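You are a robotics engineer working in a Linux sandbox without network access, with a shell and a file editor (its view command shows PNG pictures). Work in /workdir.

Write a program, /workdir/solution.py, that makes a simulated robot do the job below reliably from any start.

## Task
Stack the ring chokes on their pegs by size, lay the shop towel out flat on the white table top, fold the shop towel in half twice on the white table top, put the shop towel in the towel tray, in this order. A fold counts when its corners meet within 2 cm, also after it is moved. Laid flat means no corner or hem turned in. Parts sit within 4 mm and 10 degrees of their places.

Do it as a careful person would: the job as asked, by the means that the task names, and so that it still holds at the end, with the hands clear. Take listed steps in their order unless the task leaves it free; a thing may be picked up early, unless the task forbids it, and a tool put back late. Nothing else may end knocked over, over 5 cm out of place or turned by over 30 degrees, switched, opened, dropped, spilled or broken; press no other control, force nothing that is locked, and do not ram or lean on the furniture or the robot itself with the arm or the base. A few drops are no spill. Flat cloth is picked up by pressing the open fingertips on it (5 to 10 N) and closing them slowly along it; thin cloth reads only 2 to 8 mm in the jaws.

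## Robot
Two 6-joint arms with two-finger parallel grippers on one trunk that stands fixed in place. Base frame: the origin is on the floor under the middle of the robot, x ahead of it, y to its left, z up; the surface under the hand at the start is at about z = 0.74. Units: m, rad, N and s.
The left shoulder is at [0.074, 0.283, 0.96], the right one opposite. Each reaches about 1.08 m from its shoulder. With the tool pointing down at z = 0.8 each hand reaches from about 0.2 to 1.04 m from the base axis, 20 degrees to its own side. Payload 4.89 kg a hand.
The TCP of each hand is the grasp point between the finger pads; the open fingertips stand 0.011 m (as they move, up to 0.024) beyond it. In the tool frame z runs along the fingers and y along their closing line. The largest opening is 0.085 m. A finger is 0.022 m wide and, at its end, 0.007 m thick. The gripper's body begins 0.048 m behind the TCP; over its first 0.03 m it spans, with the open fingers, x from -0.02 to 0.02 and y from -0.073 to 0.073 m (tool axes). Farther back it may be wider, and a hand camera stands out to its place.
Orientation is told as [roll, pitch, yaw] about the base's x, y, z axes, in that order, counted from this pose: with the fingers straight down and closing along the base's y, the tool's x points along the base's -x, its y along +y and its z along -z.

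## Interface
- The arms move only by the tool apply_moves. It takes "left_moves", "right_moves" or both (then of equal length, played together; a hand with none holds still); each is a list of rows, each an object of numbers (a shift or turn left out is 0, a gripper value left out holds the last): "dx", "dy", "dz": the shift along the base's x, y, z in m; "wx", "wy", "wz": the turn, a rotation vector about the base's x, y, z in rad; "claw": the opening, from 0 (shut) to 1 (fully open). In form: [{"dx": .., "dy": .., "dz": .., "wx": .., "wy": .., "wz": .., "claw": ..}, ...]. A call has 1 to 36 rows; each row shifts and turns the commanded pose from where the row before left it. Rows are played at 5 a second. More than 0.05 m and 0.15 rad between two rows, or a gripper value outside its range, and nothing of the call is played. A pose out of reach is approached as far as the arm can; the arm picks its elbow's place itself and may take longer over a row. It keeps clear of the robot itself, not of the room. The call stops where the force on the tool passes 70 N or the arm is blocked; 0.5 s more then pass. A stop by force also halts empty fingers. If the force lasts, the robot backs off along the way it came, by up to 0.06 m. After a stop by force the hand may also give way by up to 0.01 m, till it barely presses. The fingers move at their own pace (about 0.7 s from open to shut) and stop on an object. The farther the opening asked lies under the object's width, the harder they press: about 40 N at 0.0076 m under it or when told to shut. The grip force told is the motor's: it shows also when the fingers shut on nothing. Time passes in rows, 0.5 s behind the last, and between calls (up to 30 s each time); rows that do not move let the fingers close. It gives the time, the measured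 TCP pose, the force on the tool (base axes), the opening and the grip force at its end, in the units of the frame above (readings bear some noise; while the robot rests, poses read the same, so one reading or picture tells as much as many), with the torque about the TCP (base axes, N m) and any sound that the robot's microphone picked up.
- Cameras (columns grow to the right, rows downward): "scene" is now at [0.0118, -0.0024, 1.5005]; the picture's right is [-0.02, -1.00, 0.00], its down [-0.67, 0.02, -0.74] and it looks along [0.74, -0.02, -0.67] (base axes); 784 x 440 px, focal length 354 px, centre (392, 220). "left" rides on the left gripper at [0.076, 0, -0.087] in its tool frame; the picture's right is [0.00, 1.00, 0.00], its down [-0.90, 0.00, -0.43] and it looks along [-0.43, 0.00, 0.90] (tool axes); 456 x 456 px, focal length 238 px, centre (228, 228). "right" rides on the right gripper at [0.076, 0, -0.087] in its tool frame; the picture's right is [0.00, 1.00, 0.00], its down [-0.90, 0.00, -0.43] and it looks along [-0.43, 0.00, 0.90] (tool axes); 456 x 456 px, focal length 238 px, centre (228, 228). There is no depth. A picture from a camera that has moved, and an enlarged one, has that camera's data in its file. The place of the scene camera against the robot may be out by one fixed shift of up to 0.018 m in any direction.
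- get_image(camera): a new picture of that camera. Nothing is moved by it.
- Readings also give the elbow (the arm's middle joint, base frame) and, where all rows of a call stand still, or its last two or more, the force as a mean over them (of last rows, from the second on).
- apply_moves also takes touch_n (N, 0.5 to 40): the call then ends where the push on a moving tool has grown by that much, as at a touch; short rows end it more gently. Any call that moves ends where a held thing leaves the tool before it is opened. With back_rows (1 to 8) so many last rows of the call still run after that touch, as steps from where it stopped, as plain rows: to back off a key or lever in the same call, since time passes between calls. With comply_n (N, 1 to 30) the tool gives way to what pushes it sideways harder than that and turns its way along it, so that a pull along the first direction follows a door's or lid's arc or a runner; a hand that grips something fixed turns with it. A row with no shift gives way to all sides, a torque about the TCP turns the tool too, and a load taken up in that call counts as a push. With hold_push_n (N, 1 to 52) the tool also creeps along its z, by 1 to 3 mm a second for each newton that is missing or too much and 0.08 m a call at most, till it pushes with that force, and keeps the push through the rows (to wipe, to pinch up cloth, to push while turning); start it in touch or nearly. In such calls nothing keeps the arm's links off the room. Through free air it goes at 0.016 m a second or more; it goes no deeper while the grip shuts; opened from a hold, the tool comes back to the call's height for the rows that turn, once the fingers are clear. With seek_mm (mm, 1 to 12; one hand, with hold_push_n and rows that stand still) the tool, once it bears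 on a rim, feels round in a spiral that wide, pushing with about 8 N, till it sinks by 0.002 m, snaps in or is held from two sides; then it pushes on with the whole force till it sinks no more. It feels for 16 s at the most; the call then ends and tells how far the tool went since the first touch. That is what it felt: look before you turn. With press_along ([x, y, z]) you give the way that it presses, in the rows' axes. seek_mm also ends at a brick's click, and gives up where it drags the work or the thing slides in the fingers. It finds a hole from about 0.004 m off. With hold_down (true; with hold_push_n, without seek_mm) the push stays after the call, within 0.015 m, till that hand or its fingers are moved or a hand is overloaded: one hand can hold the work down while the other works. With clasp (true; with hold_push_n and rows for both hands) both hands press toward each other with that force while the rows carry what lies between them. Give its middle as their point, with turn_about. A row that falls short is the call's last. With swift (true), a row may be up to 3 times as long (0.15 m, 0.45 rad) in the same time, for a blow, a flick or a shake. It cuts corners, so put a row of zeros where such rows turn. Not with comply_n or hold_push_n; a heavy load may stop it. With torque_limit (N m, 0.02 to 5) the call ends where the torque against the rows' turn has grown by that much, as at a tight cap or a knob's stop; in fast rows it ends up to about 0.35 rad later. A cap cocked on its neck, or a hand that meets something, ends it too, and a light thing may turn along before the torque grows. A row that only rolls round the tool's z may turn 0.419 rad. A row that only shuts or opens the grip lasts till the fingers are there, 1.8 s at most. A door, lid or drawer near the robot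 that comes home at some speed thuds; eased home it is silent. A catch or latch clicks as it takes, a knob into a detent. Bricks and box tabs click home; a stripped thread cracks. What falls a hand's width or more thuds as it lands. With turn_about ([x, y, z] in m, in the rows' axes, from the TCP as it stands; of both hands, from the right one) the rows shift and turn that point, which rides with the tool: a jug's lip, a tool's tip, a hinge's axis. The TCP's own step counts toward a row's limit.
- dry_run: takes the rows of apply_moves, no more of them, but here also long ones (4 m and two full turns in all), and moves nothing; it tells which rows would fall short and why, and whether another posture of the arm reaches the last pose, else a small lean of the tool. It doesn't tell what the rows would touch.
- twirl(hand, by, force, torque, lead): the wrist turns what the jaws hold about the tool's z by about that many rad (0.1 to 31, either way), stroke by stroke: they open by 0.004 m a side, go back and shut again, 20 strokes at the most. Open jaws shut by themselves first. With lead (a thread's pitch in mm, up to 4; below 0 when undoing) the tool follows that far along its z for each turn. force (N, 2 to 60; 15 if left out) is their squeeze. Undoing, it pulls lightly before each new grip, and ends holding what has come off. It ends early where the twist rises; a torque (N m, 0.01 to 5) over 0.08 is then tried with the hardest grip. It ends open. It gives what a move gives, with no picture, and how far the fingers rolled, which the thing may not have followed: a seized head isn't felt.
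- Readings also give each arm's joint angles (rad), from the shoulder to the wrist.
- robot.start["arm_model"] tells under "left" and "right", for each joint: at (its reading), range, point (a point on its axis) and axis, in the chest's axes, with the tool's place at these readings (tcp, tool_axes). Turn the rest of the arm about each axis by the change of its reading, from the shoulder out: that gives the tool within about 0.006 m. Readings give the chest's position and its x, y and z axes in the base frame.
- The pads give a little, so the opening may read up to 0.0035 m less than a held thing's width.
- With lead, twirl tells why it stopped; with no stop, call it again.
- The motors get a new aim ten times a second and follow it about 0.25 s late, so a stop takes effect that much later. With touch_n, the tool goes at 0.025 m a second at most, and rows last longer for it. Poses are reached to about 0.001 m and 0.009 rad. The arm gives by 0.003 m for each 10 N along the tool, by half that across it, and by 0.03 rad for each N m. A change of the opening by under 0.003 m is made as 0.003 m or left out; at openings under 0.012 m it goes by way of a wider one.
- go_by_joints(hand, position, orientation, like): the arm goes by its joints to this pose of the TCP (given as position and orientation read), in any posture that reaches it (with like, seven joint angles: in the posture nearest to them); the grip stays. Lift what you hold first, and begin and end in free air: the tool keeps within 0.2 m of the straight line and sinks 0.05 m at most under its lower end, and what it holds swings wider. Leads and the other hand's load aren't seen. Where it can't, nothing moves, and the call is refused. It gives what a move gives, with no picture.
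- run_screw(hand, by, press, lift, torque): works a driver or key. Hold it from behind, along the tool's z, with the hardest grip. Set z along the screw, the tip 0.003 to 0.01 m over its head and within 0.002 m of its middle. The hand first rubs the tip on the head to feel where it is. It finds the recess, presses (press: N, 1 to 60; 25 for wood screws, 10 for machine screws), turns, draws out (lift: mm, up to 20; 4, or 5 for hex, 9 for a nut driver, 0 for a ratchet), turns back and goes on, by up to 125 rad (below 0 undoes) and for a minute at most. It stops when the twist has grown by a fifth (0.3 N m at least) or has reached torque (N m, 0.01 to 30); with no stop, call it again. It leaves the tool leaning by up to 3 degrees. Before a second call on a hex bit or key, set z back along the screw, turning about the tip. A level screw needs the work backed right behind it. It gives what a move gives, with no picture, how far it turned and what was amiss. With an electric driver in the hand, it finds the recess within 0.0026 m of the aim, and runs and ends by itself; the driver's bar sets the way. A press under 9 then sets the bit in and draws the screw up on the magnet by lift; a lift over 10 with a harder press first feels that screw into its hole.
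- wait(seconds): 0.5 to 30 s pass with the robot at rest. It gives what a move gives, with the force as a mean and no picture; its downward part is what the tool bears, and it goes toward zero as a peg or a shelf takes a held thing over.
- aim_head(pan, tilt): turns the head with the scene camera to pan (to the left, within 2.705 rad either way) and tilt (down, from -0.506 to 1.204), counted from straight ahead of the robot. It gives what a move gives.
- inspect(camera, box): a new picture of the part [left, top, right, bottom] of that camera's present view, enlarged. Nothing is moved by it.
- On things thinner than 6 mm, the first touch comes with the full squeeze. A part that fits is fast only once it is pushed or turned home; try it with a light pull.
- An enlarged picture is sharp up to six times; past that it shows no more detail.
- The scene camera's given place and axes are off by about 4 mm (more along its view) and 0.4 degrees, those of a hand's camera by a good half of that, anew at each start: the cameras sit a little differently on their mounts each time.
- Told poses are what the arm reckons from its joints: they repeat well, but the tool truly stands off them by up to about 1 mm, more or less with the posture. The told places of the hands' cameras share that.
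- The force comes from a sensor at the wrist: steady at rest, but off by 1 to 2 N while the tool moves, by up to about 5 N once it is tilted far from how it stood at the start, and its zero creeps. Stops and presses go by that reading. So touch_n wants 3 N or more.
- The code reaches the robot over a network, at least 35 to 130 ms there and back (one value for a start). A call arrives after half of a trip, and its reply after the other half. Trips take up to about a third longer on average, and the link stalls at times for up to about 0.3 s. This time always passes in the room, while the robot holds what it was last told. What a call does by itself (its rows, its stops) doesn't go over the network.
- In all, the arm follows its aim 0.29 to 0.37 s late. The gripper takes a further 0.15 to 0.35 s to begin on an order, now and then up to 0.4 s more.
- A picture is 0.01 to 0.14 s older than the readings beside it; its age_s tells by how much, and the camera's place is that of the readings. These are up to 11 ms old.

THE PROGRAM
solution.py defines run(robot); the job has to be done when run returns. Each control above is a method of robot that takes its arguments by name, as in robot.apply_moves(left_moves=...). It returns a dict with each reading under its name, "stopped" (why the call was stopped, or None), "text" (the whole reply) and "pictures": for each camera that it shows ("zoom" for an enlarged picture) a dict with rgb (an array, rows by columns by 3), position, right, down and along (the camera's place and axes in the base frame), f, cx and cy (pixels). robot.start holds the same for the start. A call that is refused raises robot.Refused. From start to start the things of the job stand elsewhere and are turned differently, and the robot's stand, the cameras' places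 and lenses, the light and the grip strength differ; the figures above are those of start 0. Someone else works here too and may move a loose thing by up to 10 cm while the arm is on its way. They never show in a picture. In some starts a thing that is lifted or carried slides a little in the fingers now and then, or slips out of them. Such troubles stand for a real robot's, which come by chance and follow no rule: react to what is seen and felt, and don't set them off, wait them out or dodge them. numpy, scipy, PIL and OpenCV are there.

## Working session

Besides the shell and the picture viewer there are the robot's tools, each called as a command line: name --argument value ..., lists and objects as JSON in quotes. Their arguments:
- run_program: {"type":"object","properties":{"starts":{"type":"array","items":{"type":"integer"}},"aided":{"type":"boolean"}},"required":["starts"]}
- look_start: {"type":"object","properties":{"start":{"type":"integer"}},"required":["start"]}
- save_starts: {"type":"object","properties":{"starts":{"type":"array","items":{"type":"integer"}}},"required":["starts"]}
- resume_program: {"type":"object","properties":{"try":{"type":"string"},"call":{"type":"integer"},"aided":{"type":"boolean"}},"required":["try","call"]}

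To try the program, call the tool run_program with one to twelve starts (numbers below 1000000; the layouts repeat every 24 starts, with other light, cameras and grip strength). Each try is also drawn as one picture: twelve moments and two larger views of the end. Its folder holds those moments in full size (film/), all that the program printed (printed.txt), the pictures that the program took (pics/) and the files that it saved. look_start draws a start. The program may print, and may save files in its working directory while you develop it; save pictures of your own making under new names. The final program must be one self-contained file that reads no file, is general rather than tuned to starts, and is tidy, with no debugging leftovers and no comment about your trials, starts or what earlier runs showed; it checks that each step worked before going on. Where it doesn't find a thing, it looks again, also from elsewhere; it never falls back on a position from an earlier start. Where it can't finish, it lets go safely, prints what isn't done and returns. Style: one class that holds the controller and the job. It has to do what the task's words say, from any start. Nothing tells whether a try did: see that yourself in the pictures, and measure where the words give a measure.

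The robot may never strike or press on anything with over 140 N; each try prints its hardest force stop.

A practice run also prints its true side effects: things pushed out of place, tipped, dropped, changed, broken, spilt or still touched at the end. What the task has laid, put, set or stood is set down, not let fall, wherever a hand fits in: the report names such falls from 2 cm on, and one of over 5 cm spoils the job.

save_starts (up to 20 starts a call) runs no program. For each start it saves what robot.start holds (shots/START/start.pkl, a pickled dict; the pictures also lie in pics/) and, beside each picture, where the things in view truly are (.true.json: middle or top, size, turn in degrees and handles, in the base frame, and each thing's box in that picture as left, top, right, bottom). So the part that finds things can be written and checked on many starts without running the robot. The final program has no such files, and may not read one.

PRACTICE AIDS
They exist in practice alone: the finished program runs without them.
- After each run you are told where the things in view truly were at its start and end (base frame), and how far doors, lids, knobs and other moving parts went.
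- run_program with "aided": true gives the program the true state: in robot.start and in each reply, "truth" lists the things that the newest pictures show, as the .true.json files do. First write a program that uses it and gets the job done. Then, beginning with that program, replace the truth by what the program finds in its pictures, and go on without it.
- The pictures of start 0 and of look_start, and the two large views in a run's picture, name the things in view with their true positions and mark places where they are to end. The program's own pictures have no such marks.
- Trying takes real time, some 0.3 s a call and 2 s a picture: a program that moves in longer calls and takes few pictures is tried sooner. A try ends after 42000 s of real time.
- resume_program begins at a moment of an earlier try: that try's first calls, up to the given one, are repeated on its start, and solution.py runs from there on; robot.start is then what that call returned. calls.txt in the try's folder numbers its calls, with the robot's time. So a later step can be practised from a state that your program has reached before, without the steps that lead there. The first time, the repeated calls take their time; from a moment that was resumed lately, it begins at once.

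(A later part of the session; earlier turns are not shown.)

```bash
cd /workdir && cat dev/p_head.py dev/p_core.py
```

```text
"""Stack the ring chokes on their pegs, lay the shop towel flat, fold it twice, put it in the tray.

A pose is (x, y, z, yaw, lean_x, lean_y): the TCP, the turn about the vertical, and the lean of
the fingers away from straight down, as a horizontal vector whose length is the angle.
Pictures are read by colour relative to the white table top, which cancels shadows and casts.
"""
from types import SimpleNamespace

import cv2
import numpy as np
from scipy import ndimage, optimize
from scipy.spatial.transform import Rotation

HANDS = ("left", "right")
ROW_KEYS = ("dx", "dy", "dz", "wx", "wy", "wz")
PARK = {"left": (0.50, 0.42, 1.02, 0, 0, 0), "right": (0.46, -0.55, 1.02, 0, 0, 0)}
FULL_OPENING = 0.085
TIP = 0.024                                    # shut fingertips beyond the TCP
TABLE_HEIGHT = 0.74                            # first guess; it is measured by touch
BOARD_THICKNESS = 0.018
CHOKE_NAMES = ("small", "medium", "large")
CHOKE_RADIUS = (0.0173, 0.0222, 0.0274)
CHOKE_HEIGHT = (0.013, 0.016, 0.018)
TOWEL_LENGTH, TOWEL_WIDTH = 0.455, 0.34


def unit(v):
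    return np.asarray(v, float) / np.linalg.norm(v)


def heading(angle):
    return np.array([np.cos(angle), np.sin(angle)])


def bearing(v):
    return np.arctan2(v[1], v[0])


def left_of(v):
    return np.array([-v[1], v[0]])


def gap(a, b):
    return float(np.linalg.norm(np.subtract(a, b)))


def disc(radius):
    size = 2 * int(round(radius)) + 1
    return cv2.getStructuringElement(cv2.MORPH_ELLIPSE, (size, size))


def morph(mask, operation, radius):
    return cv2.morphologyEx(mask.astype(np.uint8), operation, disc(radius)) > 0


def blobs(mask, least=1):
    """The connected parts of a mask with at least so many cells, largest first."""
    labels, _ = ndimage.label(mask)
    sizes = np.bincount(labels.ravel())[1:]
    return [labels == i + 1 for i in np.argsort(-sizes) if sizes[i] >= least]


def turn_of(pose):
    return Rotation.from_rotvec([pose[5], -pose[4], 0]) * Rotation.from_rotvec([0, 0, pose[3]])


def finger_axis(pose):
    return turn_of(pose).apply([0, 0, -1])


def tip_length(opening):
    """How far the fingertips stand beyond the TCP at an opening."""
    return TIP - 0.057 + np.sqrt(0.057 ** 2 - (opening / 2 - 0.0065) ** 2)


def pose_at(point, yaw, lean=(0, 0), beyond=TIP):
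    """The pose that puts the spot `beyond` the TCP at a point."""
    pose = np.r_[point, yaw, lean].astype(float)
    pose[:3] -= beyond * finger_axis(pose)
    return pose


def project(pic, points):
    local = (np.asarray(points) - pic.position) @ pic.axes.T
    return pic.centre + pic.f * local[..., :2] / np.maximum(local[..., 2:], 1e-3)


def rays(pic, pixels):
    local = (np.asarray(pixels, float) - pic.centre) / pic.f
    return local @ pic.axes[:2] + pic.axes[2]


def on_level(pic, pixels, z):
    """Where the rays through some pixels meet the height z."""
    ray = rays(pic, pixels)
    return pic.position + ray * (z - pic.position[2]) / np.minimum(ray[..., 2:], -1e-3)


def read(image, pixels):
    """An image's values at a 2-D array of pixels; NaN outside of it."""
    return cv2.remap(image.astype(np.float32), (pixels - 0.5).astype(np.float32), None,
                     cv2.INTER_LINEAR, borderValue=(np.nan,) * 4)


def top_view(pic, middle, half, z, cell):
    """A picture's colours redrawn on a level grid, whose first index runs along x."""
    counts = np.round(np.broadcast_to(half, 2) / cell).astype(int)
    steps = [np.arange(-n, n + 1) * cell for n in counts]
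    xy = np.stack(np.meshgrid(*steps, indexing="ij"), -1) + np.asarray(middle)[:2]
    colours = read(pic.colours, project(pic, np.dstack([xy, np.full(xy.shape[:2], z)])))
    return SimpleNamespace(xy=xy, cell=cell, colours=colours)


def cell_values(view, grid, points):
    """The values of a top view's grid at some points."""
    index = (np.asarray(points)[..., :2] - view.xy[0, 0]) / view.cell
    return ndimage.map_coordinates(grid.astype(float), np.moveaxis(np.atleast_2d(index), -1, 0),
                                   order=1, mode="nearest")


def is_table(colours, tolerance=0.06):
    return (np.hypot(colours[..., 0], colours[..., 1]) < tolerance) & (colours[..., 2] > -0.95)


def is_copper(colours):
    return (colours[..., 0] > 0.31) & (colours[..., 1] > 0.22)


def is_wood(colours):
    red, yellow = colours[..., 0], colours[..., 1]
    return (yellow > 0.16) & (red > 0.06) & (red < 0.85 * yellow) & (red < 0.31)


def is_red(colours):
    return (colours[..., 0] > 0.33) & (colours[..., 1] < 0.3 * colours[..., 0])


def is_blue(colours):
    return (colours[..., 0] < -0.11) & (colours[..., 1] < -0.11)


class Job:
    def __init__(self, robot):
        self.robot = robot
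        self.now = robot.start
        self.table_z = TABLE_HEIGHT
        self.table = None                      # (near, right) and (far, left) corner of the top
        self.mount = {camera: np.zeros(6) for camera in HANDS + ("scene",)}
        self.white = {}
        self.scene = robot.start["pictures"]["scene"]
        self.hand_view = {hand: self.camera_in_tool(hand) for hand in HANDS}
        self.overview = None
        self.pegs = None
        self.board = None

    # ---------------------------------------------------------------- moving

    def pose(self, hand):
        turn = Rotation.from_euler("xyz", self.now[f"{hand}_orientation"])
        axis = turn.apply([0, 0, -1])
        lean = axis[:2] * np.arccos(np.clip(-axis[2], -1, 1)) / max(np.hypot(*axis[:2]), 1e-9)
        yaw = (turn_of(np.r_[0, 0, 0, 0, lean]).inv() * turn).as_rotvec()[2]
        return np.r_[self.now[f"{hand}_position"], yaw, lean]

    def opening(self, hand):
        return self.now[f"{hand}_gripper_width"]

    def force(self, hand):
        return np.array(self.now[f"{hand}_force"])

    def play(self, rows, **options):
        """Play rows for one or both hands; returns why they were stopped, or None."""
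        for first in range(0, max(map(len, rows.values())), 36):
            calls = {f"{hand}_moves": part[first:first + 36] for hand, part in rows.items()}
            self.now = self.robot.apply_moves(**calls, **options)
            if self.now["stopped"]:
                return self.now["stopped"]
        return None

    def move(self, paths, step=0.048, opening=None, rest=1, **options):
        """Lead the hands together through their poses; returns why they were stopped, or None."""
        legs = {hand: np.vstack([self.pose(hand), path]) for hand, path in paths.items()}
        spans = np.array([np.diff(leg, axis=0) for leg in legs.values()])
        turns = np.abs(spans[..., 3]) + np.linalg.norm(spans[..., 4:], axis=-1)
        needed = np.maximum(np.linalg.norm(spans[..., :3], axis=-1) / step, turns / 0.145)
        marks = np.r_[0, np.cumsum(np.maximum(np.ceil(needed.max(axis=0)), 1))]
        rows = {}
        for hand, leg in legs.items():
            poses = np.array([np.interp(np.arange(marks[-1] + 1), marks, part) for part in leg.T]).T
            shifts = [np.r_[b[:3] - a[:3], (turn_of(b) * turn_of(a).inv()).as_rotvec()]
                      for a, b in zip(poses, poses[1:])] + [np.zeros(6)] * rest
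            rows[hand] = [dict(zip(ROW_KEYS, map(float, shift))) for shift in shifts]
            if opening is not None:
                rows[hand][0]["claw"] = min(1.0, opening / FULL_OPENING)
        return self.play(rows, **options)

    def grip(self, hands, opening):
        return self.play({hand: [{"claw": min(1.0, opening / FULL_OPENING)}] for hand in hands})

    def shifted(self, hand, shift):
        return self.pose(hand) + np.r_[shift, 0, 0, 0]

    def settle_at(self, hand, pose):
        """Bring the hand exactly to a pose that it is already close to."""
        for _ in range(3):
            if gap(self.pose(hand)[:3], pose[:3]) < 0.0004:
                break
            self.move({hand: [pose]})

    def spare_reach(self, hand, pose):
        """How much farther the arm could stretch at a pose; below zero it is out of reach."""
        model = self.robot.start["arm_model"][hand]
        points, normal = np.array(model["point"]), unit(model["axis"][1])
        links = np.diff(points[[1, 3, 4]], axis=0)
        arm = np.linalg.norm(links - np.outer(links @ normal, normal), axis=1).sum()
        sideways = (points[5] - points[0]) @ normal
        axis = finger_axis(pose)
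        wrist = pose[:3] - (points[5][2] - model["tcp"][2]) * axis
        wrist = wrist - self.robot.start["chest position"] - points[0]
        plane = bearing(wrist) - np.arcsin(sideways / np.hypot(*wrist[:2]))
        normal = np.r_[left_of(heading(plane)), 0]
        wrist = wrist - sideways * normal - gap(points[6][:2], points[5][:2]) * unit(np.cross(axis, normal))
        return arm - 0.003 - np.linalg.norm(wrist)

    def outward(self, hand, point):
        return unit(np.asarray(point)[:2] - self.robot.start["arm_model"][hand]["point"][0][:2])

    def within_reach(self, hand, pose, direction=None):
        """The pose, leaned about the fingertips just enough to be reached; None if it can't be."""
        pose = np.asarray(pose, float)
        tip = pose[:3] + TIP * finger_axis(pose)
        direction = self.outward(hand, tip) if direction is None else direction
        for angle in np.arange(0, 0.9, 0.03):
            leaned = pose_at(tip, pose[3], pose[4:] + angle * direction)
            if self.spare_reach(hand, leaned) > 0:
                return leaned
        return None

    def travel(self, goals, opening=None, height=0.10):
        """Go to poses by way of a safe height of the fingertips over the table."""
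        paths = {}
        for hand, goal in goals.items():
            ends = np.array([self.pose(hand), goal], float)
            ends[:, 2] = np.maximum(ends[:, 2], self.table_z + height + TIP)
            ends = [self.within_reach(hand, end) for end in ends]
            if any(end is None for end in ends):
                raise RuntimeError(f"{np.round(goal[:3], 2)} is out of the {hand} hand's reach")
            paths[hand] = ends + [goal]
        return self.move(paths, opening=opening)

    def park(self, hands=HANDS):
        away = {hand: PARK[hand] for hand in hands if gap(self.pose(hand), PARK[hand]) > 0.02}
        if away:
            self.travel(away)

    # ---------------------------------------------------------------- looking

    def camera_in_tool(self, hand):
        told = self.robot.start["pictures"][hand]
        back = Rotation.from_euler("xyz", self.robot.start[f"{hand}_orientation"]).inv()
        return SimpleNamespace(
            position=back.apply(told["position"] - np.array(self.robot.start[f"{hand}_position"])),
            axes=back.apply([told["right"], told["down"], told["along"]]),
            f=told["f"], centre=np.array([told["cx"], told["cy"]]), shape=told["rgb"].shape)

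    @staticmethod
    def mounted(told, mount):
        """A picture's camera, corrected by a shift and a turn in its own axes."""
        axes = np.array([told["right"], told["down"], told["along"]])
        return SimpleNamespace(position=told["position"] + mount[:3] @ axes,
                               axes=Rotation.from_rotvec(mount[3:]).as_matrix() @ axes,
                               f=told["f"], centre=np.array([told["cx"], told["cy"]]), told=told)

    def develop(self, camera, told):
        """A picture with its corrected camera and its (red, yellow, light) relative to the table."""
        pic = self.mounted(told, self.mount[camera])
        logs = np.log(told["rgb"].astype(np.float32) + 4)
        colours = np.dstack([logs[..., 0] - logs[..., 1], logs[..., 1] - logs[..., 2], logs.max(axis=2)])
        colours = cv2.GaussianBlur(colours, (0, 0), 1.0)
        pixels = np.stack(np.meshgrid(*(np.arange(0, n, 3) for n in colours.shape[1::-1])), -1)
        spots = on_level(pic, pixels, self.table_z)[..., :2]
        low, high = self.table if self.table is not None else ((0.6, -0.5), (1.1, 0.5))
        seen = colours[::3, ::3][((spots > low) & (spots < high)).all(axis=-1)]
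        white = self.white.get(camera, np.array([0.1, 0.1, 4.7]))
        near = np.hypot(*(seen[:, :2] - white[:2]).T) < (0.05 if camera in self.white else 0.2)
        seen = seen[near & (seen[:, 2] > white[2] - 0.6)]
        if len(seen) > 1000:
            counts, reds, yellows = np.histogram2d(seen[:, 0], seen[:, 1], bins=24)
            i, j = np.unravel_index(ndimage.gaussian_filter(counts, 1).argmax(), counts.shape)
            white = np.median(seen[np.hypot(seen[:, 0] - reds[i], seen[:, 1] - yellows[j]) < 0.04], axis=0)
            self.white[camera] = white
        pic.colours = colours - white.astype(np.float32)
        return pic

    def look(self, camera, points):
        """An enlarged picture of the part of a camera's view that holds some points."""
        if camera == "scene":
            lens, shape = self.mounted(self.scene, self.mount[camera]), self.scene["rgb"].shape
        else:
            fixed, pose = self.hand_view[camera], self.pose(camera)
            lens = SimpleNamespace(position=pose[:3] + turn_of(pose).apply(fixed.position), f=fixed.f,
                                   axes=turn_of(pose).apply(fixed.axes), centre=fixed.centre)
            shape = fixed.shape
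        pixels, size = project(lens, points), np.array(shape[1::-1])
        span = size * np.clip((np.ptp(pixels, axis=0) / size).max(), 1 / 6, 1)
        corner = np.clip((pixels.min(axis=0) + pixels.max(axis=0) - span) / 2, 0, size - span)
        reply = self.robot.inspect(camera=camera, box=[int(v) for v in np.r_[corner, corner + span]])
        return self.develop(camera, reply["pictures"]["zoom"])

    def look_around(self, camera, middle, half, z=None):
        corners = np.asarray(middle)[:2] + half * np.array([[1, 1], [1, -1], [-1, 1], [-1, -1]])
        return self.look(camera, np.c_[corners, np.full(4, self.table_z if z is None else z)])

    def find_table(self, pic):
        view = top_view(pic, (0.9, 0), (0.6, 1.1), self.table_z, 0.004)
        parts = blobs(morph(is_table(view.colours, 0.035), cv2.MORPH_OPEN, 4), 5000)
        if not parts:
            return None
        top = morph(parts[0], cv2.MORPH_CLOSE, 8)
        bounds = []
        for axis in (0, 1):
            values = np.ma.array(view.xy[..., axis], mask=~top)
            bounds.append([np.percentile(values.min(axis=axis).compressed(), 35),
                           np.percentile(values.max(axis=axis).compressed(), 65)])
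        return np.array(bounds).T

    def face_table(self):
        """Turn the head to the table and find the edges of its top."""
        self.park()
        for pan in (0.0, -0.4, 0.4):
            self.now = self.robot.aim_head(pan=pan, tilt=0.75)
            self.now = self.robot.wait(seconds=0.5)
            self.scene = self.robot.get_image(camera="scene")["pictures"]["scene"]
            self.table = self.find_table(self.develop("scene", self.scene))
            if self.table is not None:
                return
        raise RuntimeError("the white table top was not found")

    def survey(self):
        """With the hands out of the way, a top view of the whole table."""
        self.park()
        middle, half = self.table.mean(axis=0), np.ptp(self.table, axis=0) / 2
        pic = self.look_around("scene", middle, half)
        self.overview = self.table_view(pic, middle, half, self.table_z + 0.008, 0.002)
        return pic

    def table_view(self, pic, middle, half, z, cell):
        """A top view in which all that lies beyond the table's edges is blank."""
        view = top_view(pic, middle, half, z, cell)
        below = on_level(pic, project(pic, np.dstack([view.xy, np.full(view.xy.shape[:2], z)])), self.table_z)
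        inside = (below[..., :2] > self.table[0] + 0.004) & (below[..., :2] < self.table[1] - 0.004)
        view.colours[~inside.all(axis=-1)] = np.nan
        return view

    def free_spot(self, hand, near, radius):
        """The bare spot of the table nearest to a point that the hand reaches with ease."""
        view = self.overview
        room = ndimage.distance_transform_edt(np.pad(is_table(view.colours), 1))[1:-1, 1:-1] * view.cell
        spots, room = view.xy[::4, ::4].reshape(-1, 2), room[::4, ::4].ravel()
        cost = np.linalg.norm(spots - near[:2], axis=1) + 30 * np.maximum(radius - room, 0)
        for spot in spots[np.argsort(cost)]:
            beside_pegs = self.pegs and min(gap(spot, peg.xy) for peg in self.pegs) < 0.11
            if not beside_pegs and self.spare_reach(hand, np.r_[spot, self.table_z + 0.15, 0, 0, 0]) > 0.02:
                return spot
        raise RuntimeError("there is no free spot on the table")

    def feel_table(self, near):
        spot = self.free_spot("left", near, 0.06)
        self.travel({"left": pose_at(np.r_[spot, self.table_z + 0.03], 0)}, opening=0.02)
        if not self.move({"left": [self.shifted("left", (0, 0, -0.06))]}, step=0.004, touch_n=4):
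            raise RuntimeError("the table was not felt where it was seen")
        self.table_z = self.pose("left")[2] - tip_length(self.opening("left")) + 0.0003
```

```bash
cd /workdir && cat dev/p_rings.py dev/off.py dev/t1.py
```

```text
    # ---------------------------------------------------------------- finding chokes and pegs

    @staticmethod
    def choke_outline(pic, centre, size):
        """The pixels of the outer outline of a level choke."""
        tube = CHOKE_HEIGHT[size] / 2
        out = np.c_[heading(np.linspace(0, 2 * np.pi, 48, endpoint=False)).T, np.zeros(48)]
        core = centre + (CHOKE_RADIUS[size] - tube) * out
        sight = core - pic.position
        slope = np.arctan2((sight * out).sum(axis=1), -sight[:, 2])
        return project(pic, core + tube * (np.cos(slope)[:, None] * out + np.outer(np.sin(slope), [0, 0, 1])))

    def fit_choke(self, pic, centre, size, search=0.006):
        """Shift a level choke till its outline lies on the edge of the copper in a picture."""
        copper = cv2.GaussianBlur(morph(is_copper(pic.colours), cv2.MORPH_CLOSE, 3).astype(np.float32), (0, 0), 1)
        centre = np.array(centre, float)
        scale = pic.f / ((centre - pic.position) @ pic.axes[2])
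        for reach in (search, search / 2, 0.002):
            outline = self.choke_outline(pic, centre, size)
            normals = (np.roll(outline, 1, axis=0) - np.roll(outline, -1, axis=0))[:, ::-1] * (1, -1)
            normals /= np.linalg.norm(normals, axis=1, keepdims=True)
            normals *= np.sign((normals[0] * (outline[0] - outline.mean(axis=0))).sum())
            steps = np.linspace(-reach, reach, 25) * scale
            profile = read(copper, outline[:, None] + normals[:, None] * steps[:, None])
            good = (profile[:, :3].mean(axis=1) > 0.7) & (profile[:, -3:].mean(axis=1) < 0.3)
            if good.sum() < 10:
                return SimpleNamespace(centre=centre, size=size, quality=0.0)
            offsets = (profile[good].mean(axis=1) - 0.5) * 2 * reach
            slopes = [((self.choke_outline(pic, centre + 1e-4 * axis, size) - outline) * normals).sum(axis=1)
                      for axis in np.eye(3)[:2]]
            design = np.c_[np.transpose(slopes)[good] / (1e-4 * scale), np.ones(good.sum())]
            weights = np.ones(len(offsets))
            for _ in range(5):
                change = np.linalg.lstsq(np.vstack([design * weights[:, None], np.eye(3) * 0.3]),
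                                         np.r_[offsets * weights, 0, 0, 0], rcond=None)[0]
                weights = 1 / np.hypot(1, (offsets - design @ change) / 0.0005)
            centre[:2] += change[:2]
        fitting = np.abs(offsets - design @ change) < max(0.0008, 1 / scale)
        return SimpleNamespace(centre=centre, size=size, swell=change[2],
                               quality=fitting.sum() / len(outline) * (abs(change[2]) < 0.0018))

    def find_chokes(self, pic, view):
        """The chokes that lie loose in a top view. One that is partly hidden has a low quality."""
        copper = morph(morph(is_copper(view.colours), cv2.MORPH_CLOSE, 0.003 / view.cell),
                       cv2.MORPH_OPEN, 0.002 / view.cell)
        depth = ndimage.distance_transform_edt(ndimage.binary_fill_holes(copper)) * view.cell
        chokes = []
        while depth.max() > 0.0055:
            spot = view.xy[np.unravel_index(ndimage.gaussian_filter(depth, 1).argmax(), depth.shape)]
            fits = [self.fit_choke(pic, np.r_[spot, self.table_z + height / 2], size)
                    for size, height in enumerate(CHOKE_HEIGHT)]
            choke = max(fits, key=lambda fit: fit.quality)
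            if choke.quality < 0.3:
                choke.centre[:2] = spot
            depth[np.linalg.norm(view.xy - spot, axis=-1) < CHOKE_RADIUS[choke.size] + 0.008] = 0
            if not self.on_peg(pic, choke.centre):
                chokes.append(choke)
        return chokes

    def on_peg(self, pic, point):
        """Whether a point of a picture is in line with one of the pegs."""
        heights = np.linspace(self.table_z + BOARD_THICKNESS, self.table_z + 0.075, 12)
        line = on_level(pic, project(pic, point), heights[:, None])[:, :2]
        return any(np.linalg.norm(line - peg.xy, axis=1).min() < CHOKE_RADIUS[size]
                   for size, peg in enumerate(self.pegs or []))

    def calibrate(self, scene_pic):
        """Correct the places of all three cameras from their pictures of the same chokes."""
        chokes = [choke for choke in self.find_chokes(scene_pic, self.overview) if choke.quality > 0.4]
        if len(chokes) < 3:
            return
        spots = np.array([choke.centre for choke in chokes])
        middle = spots[:, :2].mean(axis=0)
        pics = [("scene", scene_pic)]
        for hand, shift, height, yaw in (("left", (-0.04, -0.05), 0.20, 0.0), ("left", (0, 0.07), 0.15, 1.5),
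                                         ("left", (0, -0.08), 0.18, -1.5), ("right", (-0.04, -0.14), 0.22, 0.0),
                                         ("right", (0, -0.15), 0.15, 1.5)):
            goal = self.within_reach(hand, np.r_[middle + shift, self.table_z + height, yaw, 0, 0])
            self.park([other for other in HANDS if other != hand])
            self.travel({hand: goal}, opening=FULL_OPENING)
            pics.append((hand, self.look(hand, spots)))
        self.park(["right"])
        sightings = []
        for camera, pic in pics:
            view = self.table_view(pic, middle, 0.3, self.table_z + 0.008, 0.0015)
            for found in self.find_chokes(pic, view):
                index = np.linalg.norm(spots - found.centre, axis=1).argmin()
                if found.quality > 0.6 and found.size == chokes[index].size and gap(found.centre, spots[index]) < 0.04:
                    sightings.append((camera, pic.told, project(pic, found.centre), index))
        cameras = list(self.mount)
        spread = np.array([[0.012 if camera == "scene" else 0.003] * 3 + [0.006] * 3 for camera in cameras])

        def misfit(values):
            mounts, shifts = values[:18].reshape(3, 6), values[18:].reshape(-1, 2)
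            errors = [(mounts / spread).ravel(), shifts.ravel() / 0.05]
            for camera, told, pixel, index in sightings:
                seen = on_level(self.mounted(told, mounts[cameras.index(camera)]), pixel, spots[index, 2])
                errors.append((seen[:2] - spots[index, :2] - shifts[index]) / (0.001 if camera == "scene" else 0.0004))
            return np.concatenate(errors)

        solved = optimize.least_squares(misfit, np.zeros(18 + 2 * len(spots)), loss="soft_l1", x_scale=0.003)
        self.mount = dict(zip(cameras, solved.x[:18].reshape(3, 6)))

    def find_board(self, pic):
        """The peg board's middle and rough pegs, from the tips that stand out against the table."""
        view = self.table_view(pic, self.table.mean(axis=0), np.ptp(self.table, axis=0) / 2,
                               self.table_z + BOARD_THICKNESS, 0.001)
        parts = blobs(morph(is_wood(view.colours), cv2.MORPH_CLOSE, 2), 8000)
        if not parts:
            return None
        wood = ndimage.binary_fill_holes(parts[0])
        body = morph(wood, cv2.MORPH_OPEN, 18)
        corners = cv2.boxPoints(cv2.minAreaRect(view.xy[body].astype(np.float32))).astype(float)
        along = unit(max(corners[1] - corners[0], corners[2] - corners[1], key=np.linalg.norm))
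        across = left_of(along) * np.sign(left_of(along) @ (corners[0] - pic.position[:2]))
        middle = corners.mean(axis=0)
        tips = wood & ((view.xy - middle) @ across > ((corners - middle) @ across).max() + 0.002)
        sight = middle - pic.position[:2]
        middle = middle + across * BOARD_THICKNESS / 2 * (sight @ across) / (pic.position[2] - self.table_z)
        pegs = []
        for tip in blobs(tips, 15)[:3]:
            sight = unit(view.xy[tip].mean(axis=0) - pic.position[:2])
            xy = pic.position[:2] + sight * ((middle - pic.position[:2]) @ across) / (sight @ across)
            pegs.append(SimpleNamespace(xy=xy, radius=np.ptp(view.xy[tip] @ left_of(sight)) / 2))
        if len(pegs) < 3:
            return None
        return SimpleNamespace(middle=middle, across=across), sorted(pegs, key=lambda peg: peg.radius)

    def sight_peg(self, pic, peg):
        """A peg's tip against the table: the upright plane it stands in, its radius and its top."""
        sight = unit(peg.xy - pic.position[:2])
        sides, heights = np.arange(-80, 81) * 0.00025, self.table_z + np.arange(120, 420) * 0.00025
        points = np.zeros((len(heights), len(sides), 3))
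        points[..., :2], points[..., 2] = peg.xy + np.outer(sides, left_of(sight)), heights[:, None]
        colours = read(pic.colours, project(pic, points))
        wood, bare = colours[..., 1] > 0.16, is_table(colours, 0.1)
        widths = wood.sum(axis=1) * 0.00025
        flanked = bare[:, :12].all(axis=1) & bare[:, -12:].all(axis=1)
        flanked &= (wood & ~is_wood(colours)).sum(axis=1) < 0.5 * wood.sum(axis=1)
        rows = flanked & (widths > 0.002)
        if rows.sum() < 16:
            return None
        radius = np.percentile(widths[rows], 85) / 2
        full = rows & (widths > 1.6 * radius) & (widths < 2.2 * radius)
        xy = peg.xy + np.median((wood[full] @ sides) / wood[full].sum(axis=1)) * left_of(sight)
        end = heights[rows].max()
        top = end - radius * (pic.position[2] - end) / gap(xy, pic.position[:2])
        return SimpleNamespace(normal=left_of(sight), xy=xy, radius=radius, top=top)

    def find_pegs(self):
        """Find the board from afar, then each peg from several sides; the thinnest comes first."""
        found = self.find_board(self.survey())
        if found:
            found = self.find_board(self.look_around("scene", found[0].middle, 0.16)) or found
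        for y in np.linspace(self.table[1, 1] - 0.2, self.table[0, 1] + 0.2, 4):
            if not found:
                hand = "left" if y > -0.1 else "right"
                self.park()
                self.travel({hand: pose_at((self.table[0, 0] + 0.1, y, self.table_z + 0.2), 0, (0.4, 0))})
                found = self.find_board(self.look_around(hand, (self.table[:, 0].mean(), y), 0.3))
        if not found:
            raise RuntimeError("the peg board was not found")
        self.park(["right"])
        self.board, pegs = found
        pics = []
        for angle in (-0.6, 0.6, 0.0, -0.3, 0.3, -0.85, 0.85):
            yaw = bearing(self.board.across) + angle
            pose = np.r_[self.board.middle - 0.12 * heading(yaw), self.table_z + 0.115, yaw, 0, 0]
            self.travel({"left": pose}, opening=FULL_OPENING, height=0.09)
            pics.append(self.look("left", [np.r_[peg.xy + side * 0.03 * left_of(self.board.across), self.table_z + 0.06]
                                           for peg in pegs for side in (-1, 1)]))
            if len(pics) >= 3 and all([self.place_peg(peg, pics) for peg in pegs]):
                self.pegs = sorted(pegs, key=lambda peg: peg.radius)
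                return
        raise RuntimeError("the pegs could not be measured")

    def place_peg(self, peg, pics):
        for _ in range(2):
            seen = [sighting for sighting in (self.sight_peg(pic, peg) for pic in pics) if sighting]
            normals = np.array([sighting.normal for sighting in seen])
            if len(seen) < 2 or np.linalg.svd(normals)[1].min() < 0.4:
                return False
            offsets = np.array([sighting.normal @ sighting.xy for sighting in seen])
            peg.xy = np.linalg.lstsq(normals, offsets, rcond=None)[0]
            peg.radius = np.median([sighting.radius for sighting in seen])
            peg.top = np.median([sighting.top for sighting in seen])
        return np.abs(normals @ peg.xy - offsets).max() < 0.001

import pickle, json, glob, numpy as np, cv2, types, sys
src=''.join(open(f'/workdir/dev/{p}.py').read() for p in('p_head','p_core','p_rings','p_towel') if glob.glob(f'/workdir/dev/{p}.py'))
exec(compile(src,'sol','exec'))
np.set_printoptions(precision=4,suppress=True,linewidth=160)
def told(f):
    c=json.load(open(f[:-4]+'.json')); c={k:(np.array(v) if isinstance(v,list) else v) for k,v in c.items()}; c['rgb']=cv2.imread(f)[...,::-1].copy(); return c
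def job(s):
    return Job(types.SimpleNamespace(start=pickle.load(open(f'/workdir/shots/{s%24}/start.pkl','rb'))))
from off import *
import time
j=job(0)
for h,p in [('left',pose_at([.94,.09,.741],-1.57)),('left',pose_at([.94,.09,.741],-1.57,(0,-.26))),('right',pose_at([.95,-.35,.741],1.57))]: print(j.spare_reach(h,p))
for s in (4,9,18,23,1):
    R=f'runs/007_start{s}'; j=job(s); T=[t for t in json.load(open(R+'/truth.json')) if 'choke' in t['name']]; TC=np.array([t['centre'] for t in T])
    F=sorted(glob.glob(R+'/pics/*zoom.png')); t0=time.time()
    j.table=j.find_table(j.develop('scene',told(sorted(glob.glob(R+'/pics/*scene.png'))[-1]))); print(s,j.table.ravel(),j.white)
    pic=j.develop('scene',told(F[0])); v=j.table_view(pic,j.table.mean(0),np.ptp(j.table,axis=0)/2,.748,.002)
    def rep(cs):
        o=[]
        for c in cs:
            i=np.linalg.norm(TC-c.centre,axis=1).argmin(); e=(c.centre-TC[i])[:2]*1000
            o.append(f"{T[i]['name'][0]}{'smL'[c.size]} q{c.quality:.2f} {e[0]:.1f},{e[1]:.1f} sw{getattr(c,'swell',0)*1000:.1f}")
        print('   ',' | '.join(o))
    rep(j.find_chokes(pic,v))
    for f in F[:2]:
        b=j.find_board(j.develop('scene',told(f))); print('   board',b and (b[0].middle,[(p.xy,round(p.radius,4)) for p in b[1]]))
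    pic=j.develop('left',told(F[2]))
    for p in b[1]:
        q=j.sight_peg(pic,p); print('   peg',q and (q.xy,round(q.radius,4),round(q.top,4)),end='')
    print()
    for f in (F[5],F[9]):
        pic=j.develop('left',told(f)); v=j.table_view(pic,pic.position,.2,.748,.001); rep(j.find_chokes(pic,v))
    for k,size in((7,0),(8,0),(11,2),(12,2)):
        pic=j.develop('left',told(F[k])); c=pic.position+0.076*unit(np.r_[pic.axes[2][:2],0]); c[2]-=0.087+(0.7664-0.7465 if size==0 else .7613-.749); f=j.fit_choke(pic,c,size); print('   hand',(f.centre-c)*1000,round(f.quality,2),round(getattr(f,'swell',0)*1000,1),end='')
    print(time.time()-t0)
```

```bash
cd /workdir && python3 dev/t1.py; cat dev/base.py dev/e3.py dev/e4.py
```

```text
-0.017502836842693714
0.005025192820075297
0.02991533827838755
4 [ 0.58  -0.768  1.16   0.504] {'scene': array([0.0779, 0.0861, 5.0339], dtype=float32)}
    ls q0.00 -17.0,-8.0 sw0.0 | ls q0.00 -16.0,-3.0 sw0.0 | lm q0.23 -24.0,-8.0 sw0.1 | ms q0.38 -18.1,-5.1 sw0.4 | ms q0.60 -18.5,-0.5 sw0.2 | ss q0.00 -20.0,-4.0 sw0.0 | ss q0.00 -24.0,-7.0 sw0.0 | ss q0.00 -22.0,-8.0 sw0.0 | ms q0.00 -30.0,1.0 sw0.0
   board None
   board (array([0.9007, 0.238 ]), [(array([0.8993, 0.1754]), np.float64(0.0027)), (array([0.9006, 0.2352]), np.float64(0.0056)), (array([0.9021, 0.3039]), np.float64(0.0092))])
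   peg None   peg (array([0.9008, 0.241 ]), np.float64(0.005), np.float64(0.8209))   peg None
    ss q0.38 1.9,-2.9 sw-1.1 | ms q0.00 -12.4,-12.8 sw0.0
    ls q0.00 -0.2,0.2 sw0.0 | ls q0.00 -24.2,-0.8 sw0.0
   hand [-1.9041 -4.5926  0.    ] 0.31 -1.4   hand [-1.9889 -4.5604  0.    ] 0.33 -1.4   hand [ 3.9584 -0.4513  0.    ] 0.0 0   hand [ 3.7201 -0.4602  0.    ] 0.29 -1.51.8365273475646973
9 [ 0.58  -0.776  1.16   0.5  ] {'scene': array([0.0933, 0.1108, 5.0071], dtype=float32)}
    ls q0.00 -16.0,-12.0 sw0.0 | lm q0.56 -18.7,-5.5 sw-0.1 | lm q0.29 -22.0,-9.0 sw0.4 | ms q0.65 -21.2,-10.8 sw-0.0 | ms q0.56 -16.7,-8.4 sw0.2 | ms q0.35 -16.6,-9.3 sw0.4 | ss q0.00 -17.0,-9.0 sw0.0 | ss q0.00 -23.0,-11.0 sw0.0 | ss q0.23 -22.0,-15.0 sw-0.2
   board None
   board (array([0.902 , 0.2325]), [(array([0.902 , 0.1686]), np.float64(0.0026)), (array([0.902 , 0.2279]), np.float64(0.0047)), (array([0.902 , 0.2979]), np.float64(0.0092))])
   peg None   peg None   peg None
    ss q0.00 -1.6,-3.2 sw0.0 | ls q0.00 3.4,12.8 sw0.0 | ls q0.00 -21.6,-0.2 sw0.0 | ls q0.00 17.4,-2.2 sw0.0
    ms q0.00 0.5,-14.1 sw0.0 | ms q0.00 -13.5,8.9 sw0.0 | ms q0.00 -10.5,5.9 sw0.0
   hand [-3.1345  1.4146  0.    ] 0.5 -0.5   hand [-3.1497  1.4513  0.    ] 0.56 -0.7   hand [-3.1477  0.1313  0.    ] 0.6 -0.2   hand [-3.5158 -0.3465  0.    ] 0.54 -0.11.8135929107666016
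18 [ 0.604 -0.78   1.192  0.504] {'scene': array([0.1046, 0.121 , 4.9154], dtype=float32)}
    ls q0.00 8.0,-8.0 sw0.0 | ls q0.00 8.0,-7.0 sw0.0 | ls q0.00 9.0,-5.0 sw0.0 | ms q0.00 6.0,-7.0 sw0.0 | ms q0.00 7.0,-6.0 sw0.0 | ms q0.00 4.0,-5.0 sw0.0 | ss q0.00 4.0,-8.0 sw0.0 | ss q0.00 5.0,-7.0 sw0.0 | ss q0.00 5.0,-6.0 sw0.0 | ls q0.00 -20.0,-10.0 sw0.0 | ls q0.00 36.0,-9.0 sw0.0
   board (array([0.9286, 0.2364]), [(array([0.928 , 0.1731]), np.float64(0.0039)), (array([0.9285, 0.2331]), np.float64(0.0063)), (array([0.9291, 0.3028]), np.float64(0.0099))])
   board (array([0.9283, 0.2365]), [(array([0.9283, 0.1732]), np.float64(0.004)), (array([0.9283, 0.233 ]), np.float64(0.0062)), (array([0.9283, 0.3025]), np.float64(0.01))])
   peg None   peg (array([0.9284, 0.2375]), np.float64(0.0061), np.float64(0.7972))   peg None
    lL q0.33 -0.4,1.2 sw-1.3 | ms q0.00 -1.9,-1.9 sw0.0 | ss q0.42 -0.9,0.9 sw-1.2
    lL q0.60 -0.4,1.7 sw-1.0 | mm q0.65 -0.5,1.2 sw-1.1 | ms q0.00 0.0,-1.6 sw0.0 | ss q0.62 -1.1,2.0 sw-1.0 | ss q0.38 -0.7,1.2 sw-1.3
   hand [ 2.0761 -0.1357  0.    ] 0.35 -1.2   hand [ 1.868  -0.1054  0.    ] 0.52 -1.0   hand [2.5391 0.7453 0.    ] 0.54 -0.7   hand [2.163  0.7685 0.    ] 0.67 -0.51.8137295246124268
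23 [ 0.58  -0.716  1.164  0.56 ] {'scene': array([0.0787, 0.1065, 5.097 ], dtype=float32)}
    ls q0.00 -17.0,-1.0 sw0.0 | ls q0.00 -17.0,-1.0 sw0.0 | ms q0.00 -19.0,-1.0 sw0.0 | ms q0.00 -17.0,0.0 sw0.0 | ms q0.00 -17.0,2.0 sw0.0 | ss q0.00 -20.0,0.0 sw0.0 | ss q0.00 -21.0,-2.0 sw0.0 | ss q0.00 -19.0,0.0 sw0.0 | ls q0.00 -29.0,12.0 sw0.0 | ls q0.00 -1.0,20.0 sw0.0
   board (array([0.9035, 0.2925]), [(array([0.9035, 0.231 ]), np.float64(0.0038)), (array([0.9035, 0.2904]), np.float64(0.006)), (array([0.9035, 0.3599]), np.float64(0.0099))])
   board (array([0.9009, 0.293 ]), [(array([0.9   , 0.2301]), np.float64(0.0037)), (array([0.9009, 0.2893]), np.float64(0.006)), (array([0.9018, 0.3589]), np.float64(0.0097))])
   peg None   peg (array([0.9009, 0.2898]), np.float64(0.005), np.float64(0.8261))   peg None
    mm q0.69 0.5,-1.4 sw-0.8 | ss q0.71 -0.2,-2.1 sw-1.2
    lL q0.79 0.4,-1.1 sw-0.9 | ss q0.00 3.9,7.9 sw0.0
   hand [-0.7349 -0.5609  0.    ] 0.54 -0.8   hand [-0.8376 -0.5129  0.    ] 0.6 -0.8   hand [ 1.996  -0.4426  0.    ] 0.67 -0.6   hand [ 1.8439 -0.4521  0.    ] 0.65 -0.51.8071129322052002
1 [ 0.6   -0.772  1.184  0.5  ] {'scene': array([0.0887, 0.1229, 5.1401], dtype=float32)}
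    ls q0.00 0.0,-14.0 sw0.0 | ls q0.00 -2.0,-12.0 sw0.0 | ls q0.00 -2.0,-7.0 sw0.0 | ms q0.00 -6.0,-14.0 sw0.0 | ms q0.00 0.0,-11.0 sw0.0 | ms q0.00 0.0,-6.0 sw0.0 | ss q0.00 -5.0,-16.0 sw0.0 | ss q0.00 -2.0,-10.0 sw0.0 | ss q0.00 0.0,-7.0 sw0.0 | ls q0.00 -30.0,-16.0 sw0.0 | ls q0.00 18.0,11.0 sw0.0
   board (array([0.9173, 0.2334]), [(array([0.9164, 0.1708]), np.float64(0.0045)), (array([0.9172, 0.2301]), np.float64(0.0063)), (array([0.9183, 0.2994]), np.float64(0.0101))])
   board (array([0.9171, 0.2335]), [(array([0.9171, 0.1713]), np.float64(0.0042)), (array([0.9171, 0.2301]), np.float64(0.0062)), (array([0.9171, 0.2988]), np.float64(0.0098))])
   peg None   peg (array([0.9175, 0.2355]), np.float64(0.0055), np.float64(0.8125))   peg None
    mm q0.85 -1.5,-1.3 sw-1.0 | ss q1.00 -2.5,-1.4 sw-1.0
    mm q0.69 2.3,4.2 sw-1.1 | ss q0.92 2.2,2.7 sw-1.2
   hand [ 3.3699 -0.9027  0.    ] 0.56 -1.0   hand [0. 0. 0.] 0.0 0   hand [3.2919 1.0161 0.    ] 0.77 -0.5   hand [3.42   1.2474 0.    ] 0.75 -0.41.970242977142334
import numpy as np, cv2, time
from scipy.spatial.transform import Rotation as Rot
def RZ(a): return Rot.from_rotvec([0,0,a])
def lean(yaw,tilt=0.0,toward=0.0):
    """yaw about z then lean so that fingertips point toward azimuth `toward`"""
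    ax=np.array([np.sin(toward),-np.cos(toward),0.0])
    return Rot.from_rotvec(ax*tilt)*RZ(yaw)
class B:
    def __init__(s,robot):
        s.robot=robot; s.r=robot.start; s.truth=robot.start.get('truth')
        if 'left_position' not in s.r: s.r=robot.wait(seconds=0.5)
        s.claw={h:min(1,s.r[h+'_gripper_width']/0.085) for h in('left','right')}
    def pos(s,h): return np.array(s.r[h+'_position'])
    def rot(s,h): return Rot.from_euler('xyz',s.r[h+'_orientation'])
    def call(s,**k):
        s.r=s.robot.apply_moves(**k)
        if s.r['stopped']: print('  stopped:',s.r['stopped'])
        for l in s.r['text'].split('\n'):
            if 'out of reach' in l or 'sound' in l or 'kept' in l or 'clear' in l: print('  ',l)
        return s.r
    def path(s,step=0.04,**k):
        """left=[(p,R,claw),...]"""
        hs=[h for h in('left','right') if k.get(h)]
        W={h:k.pop(h) for h in hs}
        cur={h:(s.pos(h),s.rot(h)) for h in hs}; rows={h:[] for h in hs}
        for i in range(len(W[hs[0]])):
            n=1;D={}
            for h in hs:
                w=W[h][i]; p=cur[h][0] if w[0] is None else np.array(w[0],float); R=w[1] if len(w)>1 and w[1] is not None else cur[h][1]
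                d=p-cur[h][0]; v=(R*cur[h][1].inv()).as_rotvec(); D[h]=(d,v,w[2] if len(w)>2 else None); cur[h]=(p,R)
                n=max(n,int(np.ceil(np.linalg.norm(d)/step)),int(np.ceil(np.linalg.norm(v)/0.14)))
            for h in hs:
                d,v,c=D[h]; row=dict(zip(('dx','dy','dz','wx','wy','wz'),map(float,np.r_[d,v]/n)))
                if c is not None: row['claw']=float(c); s.claw[h]=c
                rows[h]+=[row]*n
        for i in range(0,len(rows[hs[0]]),36):
            s.call(**{h+'_moves':rows[h][i:i+36] for h in hs},**k)
            if s.r['stopped']: break
    def go(s,h,p,R=None,claw=None,**k): s.path(**{h:[(p,R,claw)]},**k)
    def st(s,h,tag=''):
        r=s.r; print(tag,h,'t',r['t'],r[h+'_position'],r[h+'_orientation'],'F',r[h+'_force'],'w',r[h+'_gripper_width'],'g',r[h+'_grasp_force'])
    def zoom(s,c,half=0.3):
        p=s.robot.start['pictures']['scene'] if 'scene' in s.robot.start.get('pictures',{}) else None
        if p is None:
            if not hasattr(s,'sc'): s.sc=s.robot.get_image(camera='scene')['pictures']['scene']
            p=s.sc
        d=np.array(c)-p['position']; z=d@p['along']; u=p['cx']+p['f']*(d@p['right'])/z; v=p['cy']+p['f']*(d@p['down'])/z; w=p['f']*half/z
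        r=s.robot.inspect(camera='scene',box=[int(u-w),int(v-w*440/784),int(u+w),int(v+w*440/784)]); s.truth=r.get('truth'); return r['pictures']['zoom']
    def towel(s):
        for t in s.truth or []:
            if t['name']=='shop towel': return t
    def pt(s,tag=''):
        t=s.towel(); print(tag,t and {k:t[k] for k in t if k not in('name','corners','box')})
    def pinch(s,G,op=0.45,push=7,n=8):
        """G: hand->(xy,R)"""
        s.path(**{h:[([p[0],p[1],max(0.83,s.pos(h)[2]-0.1)],R,op),([p[0],p[1],0.785],R),([p[0],p[1],0.771],R)] for h,(p,R) in G.items()})
        s.call(**{h+'_moves':[{}]*4 for h in G},hold_push_n=push)
        for h in G: s.st(h,'down')
        s.call(**{h+'_moves':[{'claw':float(c)} for c in np.linspace(op,0,n)]+[{}]*2 for h in G},hold_push_n=push)
        for h in G: s.st(h,'shut')
    def park(s):
        s.path(left=[(s.pos('left')+[0,0,0.08],),([0.6,0.42,0.98],lean(0))],right=[(s.pos('right')+[0,0,0.08],),([0.55,-0.62,0.98],lean(0))],step=0.048)

    def start_no(s):
        M={0.68195853: 0, 0.55486599: 1, 0.61155852: 2, 0.57885576: 3, 0.56176049: 4, 0.55285867: 5, 0.5183513: 6, 0.54235302: 7, 0.67415687: 8, 0.64956822: 9, 0.63737033: 10, 0.57556285: 11, 0.69096143: 12, 0.61746569: 13, 0.67575349: 14, 0.57746182: 15, 0.55845132: 16, 0.55236207: 17, 0.59376589: 18, 0.53375754: 19, 0.52436469: 20, 0.60935282: 21, 0.51826973: 22, 0.5137521: 23}
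        k=s.robot.start['left_position'][0]+s.robot.start['right_position'][0]*1e-4
        return M[min(M,key=lambda a:abs(a-k))]
    def tips(s,step=0.025,**k):
        for h in('left','right'):
            if h in k: k[h]=[(np.array(w[0])-0.024*w[1].apply([0,0,-1]),)+tuple(w[1:]) for w in k[h]]
        s.path(step=step,**k)
    def tip(s,h): return s.pos(h)+0.024*s.rot(h).apply([0,0,-1])
    def corners(s):
        return np.array(s.towel()['own_corners'])
import builtins
_log=open('log.txt','w')
def print(*a): builtins.print(*a,file=_log,flush=True)
d=np.radians
def release(b,hs,op=0.2,back=0.03):
    b.call(**{h+'_moves':[{'claw':op}] for h in hs})
    b.path(step=0.015,**{h:[(b.pos(h)-back*b.rot(h).apply([0,0,-1]),)] for h in hs})
def run(robot):
    T=time.time()
    b=B(robot); b.pt(); n=b.start_no()
    op,ins,tilt,ins2={12:(0.3,0.004,45,0.010),6:(0.45,0.004,45,0.006),3:(0.3,0.008,30,0.014),8:(0.3,0.0,45,0.004),10:(0.2,0.004,60,0.010),16:(0.45,0.010,45,0.02)}[n]
    t=b.towel(); C=np.array(t['own_corners']); O=np.array(t['corners'])
    c=C[1]; e1=C[2]-C[1]; e1/=np.linalg.norm(e1); e2=np.array([-e1[1],e1[0],0])
    yaw=np.arctan2(e1[1],e1[0])
    o=O[np.argmin(np.linalg.norm(O-C[0],axis=1))]
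    pr=c+ins*e1+0.012*e2; pl=o+0.008*e1-0.014*e2
    b.pinch({'left':(pl,lean(yaw-np.pi/2)),'right':(pr,lean(yaw+np.pi/2))},op=op,n=5)
    yc=-0.12; w=0.195
    L=lambda a:lean(-np.pi/2,d(a)); R=lambda a:lean(np.pi/2,d(a))
    b.tips(left=[(b.tip('left')+[0,0,0.04],b.rot('left')),([0.80,yc+0.16,0.92],L(20)),([0.94,yc+w,1.07],L(45))],right=[(b.tip('right')+[0,0,0.04],b.rot('right')),([0.80,yc-0.16,0.92],R(20)),([0.94,yc-w,1.07],R(45))],step=0.035)
    b.st('left');b.st('right')
    b.zoom([0.9,yc,0.9],0.45); b.pt('hang')
    W=[(0.93,1.04,45),(0.80,0.92,45),(0.68,0.79,tilt),(0.65,0.758,tilt),(0.625,0.753,tilt)]
    b.tips(left=[([x,yc+w,z],L(a)) for x,z,a in W],right=[([x,yc-w,z],R(a)) for x,z,a in W])
    b.st('left');b.st('right')
    release(b,['left','right']); b.park()
    b.zoom([0.8,yc,0.74],0.4); b.pt('laid')
    for k in range(1):
        C=b.corners(); e1=C[2]-C[1]; e1/=np.linalg.norm(e1); e2=np.array([-e1[1],e1[0],0]); yaw=np.arctan2(e1[1],e1[0])
        if b.towel()['lies_open']>0.97: break
        b.pinch({'left':(C[0]+ins*e1-0.012*e2,lean(yaw-np.pi/2)),'right':(C[1]+ins*e1+0.012*e2,lean(yaw+np.pi/2))},op=op,n=5)
        w=0.211
        b.tips(left=[(b.tip('left')+[0,0,0.04],b.rot('left')),([0.80,yc+w-.005,0.92],L(20)),([0.94,yc+w,1.07],L(45))],right=[(b.tip('right')+[0,0,0.04],b.rot('right')),([0.80,yc-w+.005,0.92],R(20)),([0.94,yc-w,1.07],R(45))],step=0.035)
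        b.zoom([0.9,yc,0.9],0.45); b.pt('hang')
        b.tips(left=[([x,yc+w,z],L(a)) for x,z,a in W],right=[([x,yc-w,z],R(a)) for x,z,a in W])
        release(b,['left','right']); b.park()
        b.zoom([0.8,yc,0.74],0.4); b.pt('laid')
    # fold 1
    C=b.corners(); e1=C[2]-C[1]; e1/=np.linalg.norm(e1); e2=np.array([-e1[1],e1[0],0]); yaw=np.arctan2(e1[1],e1[0])
    pl=C[3]-ins*e1-0.012*e2; pr=C[2]-ins*e1+0.012*e2
    b.pinch({'left':(pl,lean(d(-70),d(14),d(-70))),'right':(pr,lean(yaw+np.pi/2))},op=op,n=5)
    fl=0.012
    ql=C[0]+fl*e1-0.012*e2; qr=C[1]+fl*e1+0.012*e2
    W=[(0.1,0.04,10),(0.4,0.125,25),(0.6,0.125,35),(0.9,0.04,tilt),(1.0,0.016,tilt)]
    b.tips(left=[(np.r_[(pl+(ql-pl)*u)[:2],0.74+z],L(a)) for u,z,a in W],right=[(np.r_[(pr+(qr-pr)*u)[:2],0.74+z],R(a)) for u,z,a in W])
    b.st('left');b.st('right')
    release(b,['left','right']); b.park()
    b.zoom([0.75,yc,0.74],0.35); b.pt('fold1')
    # fold 2
    C=b.corners(); e2=C[0]+C[3]-C[1]-C[2]; e2[2]=0; e2/=np.linalg.norm(e2); e1=np.array([e2[1],-e2[0],0]); yaw=np.arctan2(e1[1],e1[0])
    p=(C[0]+C[3])/2+0.08*e1-ins2*e2; q=(C[1]+C[2])/2+0.08*e1+0.018*e2
    b.pinch({'right':(p,lean(yaw))},op=0.45,n=5)
    W=[(0.1,0.05,10),(0.4,0.17,25),(0.6,0.17,35),(0.9,0.055,tilt),(1.0,0.02,tilt)]
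    W=[(np.r_[(p+(q-p)*u)[:2],0.74+z],lean(yaw,d(a),yaw+np.pi/2)) for u,z,a in W]
    b.tips(right=W[:3]); b.zoom([0.75,yc,0.8],0.35)
    b.tips(right=W[3:]); b.st('right')
    release(b,['right']); b.park()
    b.zoom([0.72,yc-0.1,0.74],0.25); b.pt('fold2')
    print('real',time.time()-T)
d=np.radians
def run(robot):
    b=B(robot); n=b.start_no(); dy=0.05 if n in(15,17,23) else 0
    import json; json.dump(b.truth,open('truth.json','w'))
    b.path(left=[([0.5,0.42,1.05],lean(0))],right=[([0.45,-0.55,1.05],lean(0))],step=0.048)
    b.r=robot.aim_head(pan=-0.12,tilt=0.75)
    b.sc=robot.get_image(camera='scene')['pictures']['scene']; robot.start['pictures']['scene']=b.sc
    b.zoom([0.82,-0.12+dy,0.74],0.75); b.zoom([0.80,0.24+dy,0.74],0.36)
    M=np.array([0.923,0.24+dy])
    def view(p,yaw,z=3.0,c=(228,228)):
        b.go('left',p,lean(d(yaw)),step=0.048)
        h=228/z; robot.inspect(camera='left',box=[int(c[0]-h),int(c[1]-h),int(c[0]+h),int(c[1]+h)])
    view([M[0]-0.08,M[1],0.86],0,2,(228,240))
    view([M[0],M[1]+0.03,0.87],90,2,(228,180))
    view([M[0],M[1]-0.03,0.87],-90,2,(228,180))
    T=json.load(open('truth.json'))
    for k in('small','large'):
        c=np.array(min([t for t in T if t['name'].startswith(k)],key=lambda t:t['centre'][0])['centre'])
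        view([c[0],c[1],0.84],-90,1.5,(228,200))
        view([c[0],c[1],0.84],90,1.5,(228,200))
        D={'small':.035,'large':.056}[k]
        b.go('left',[c[0],c[1],0.775],None,(D+0.016)/0.085); b.go('left',[c[0],c[1],0.75],touch_n=4,step=0.004); b.st('left','touch')
        z=b.pos('left')[2]
        b.go('left',[c[0],c[1],z+0.006]); b.call(left_moves=[{'claw':0}]); b.st('left','grip')
        robot.inspect(camera='left',box=[138,180,318,360])
        b.go('left',[c[0],c[1],0.85]); b.st('left','up')
        robot.inspect(camera='left',box=[138,180,318,360])
        b.go('left',[c[0],c[1],z+0.012]); b.st('left','low'); b.go('left',[c[0],c[1],z],touch_n=4,step=0.003); b.st('left','down')
        b.call(left_moves=[{'claw':(D+0.016)/0.085}]); b.go('left',[c[0],c[1],0.85]); b.st('left')
    for i in range(4):
        b.call(left_moves=[{'dx':0.001}]); b.st('left','dx')
    for i in range(3):
        b.call(left_moves=[{}]); b.st('left','0')
```

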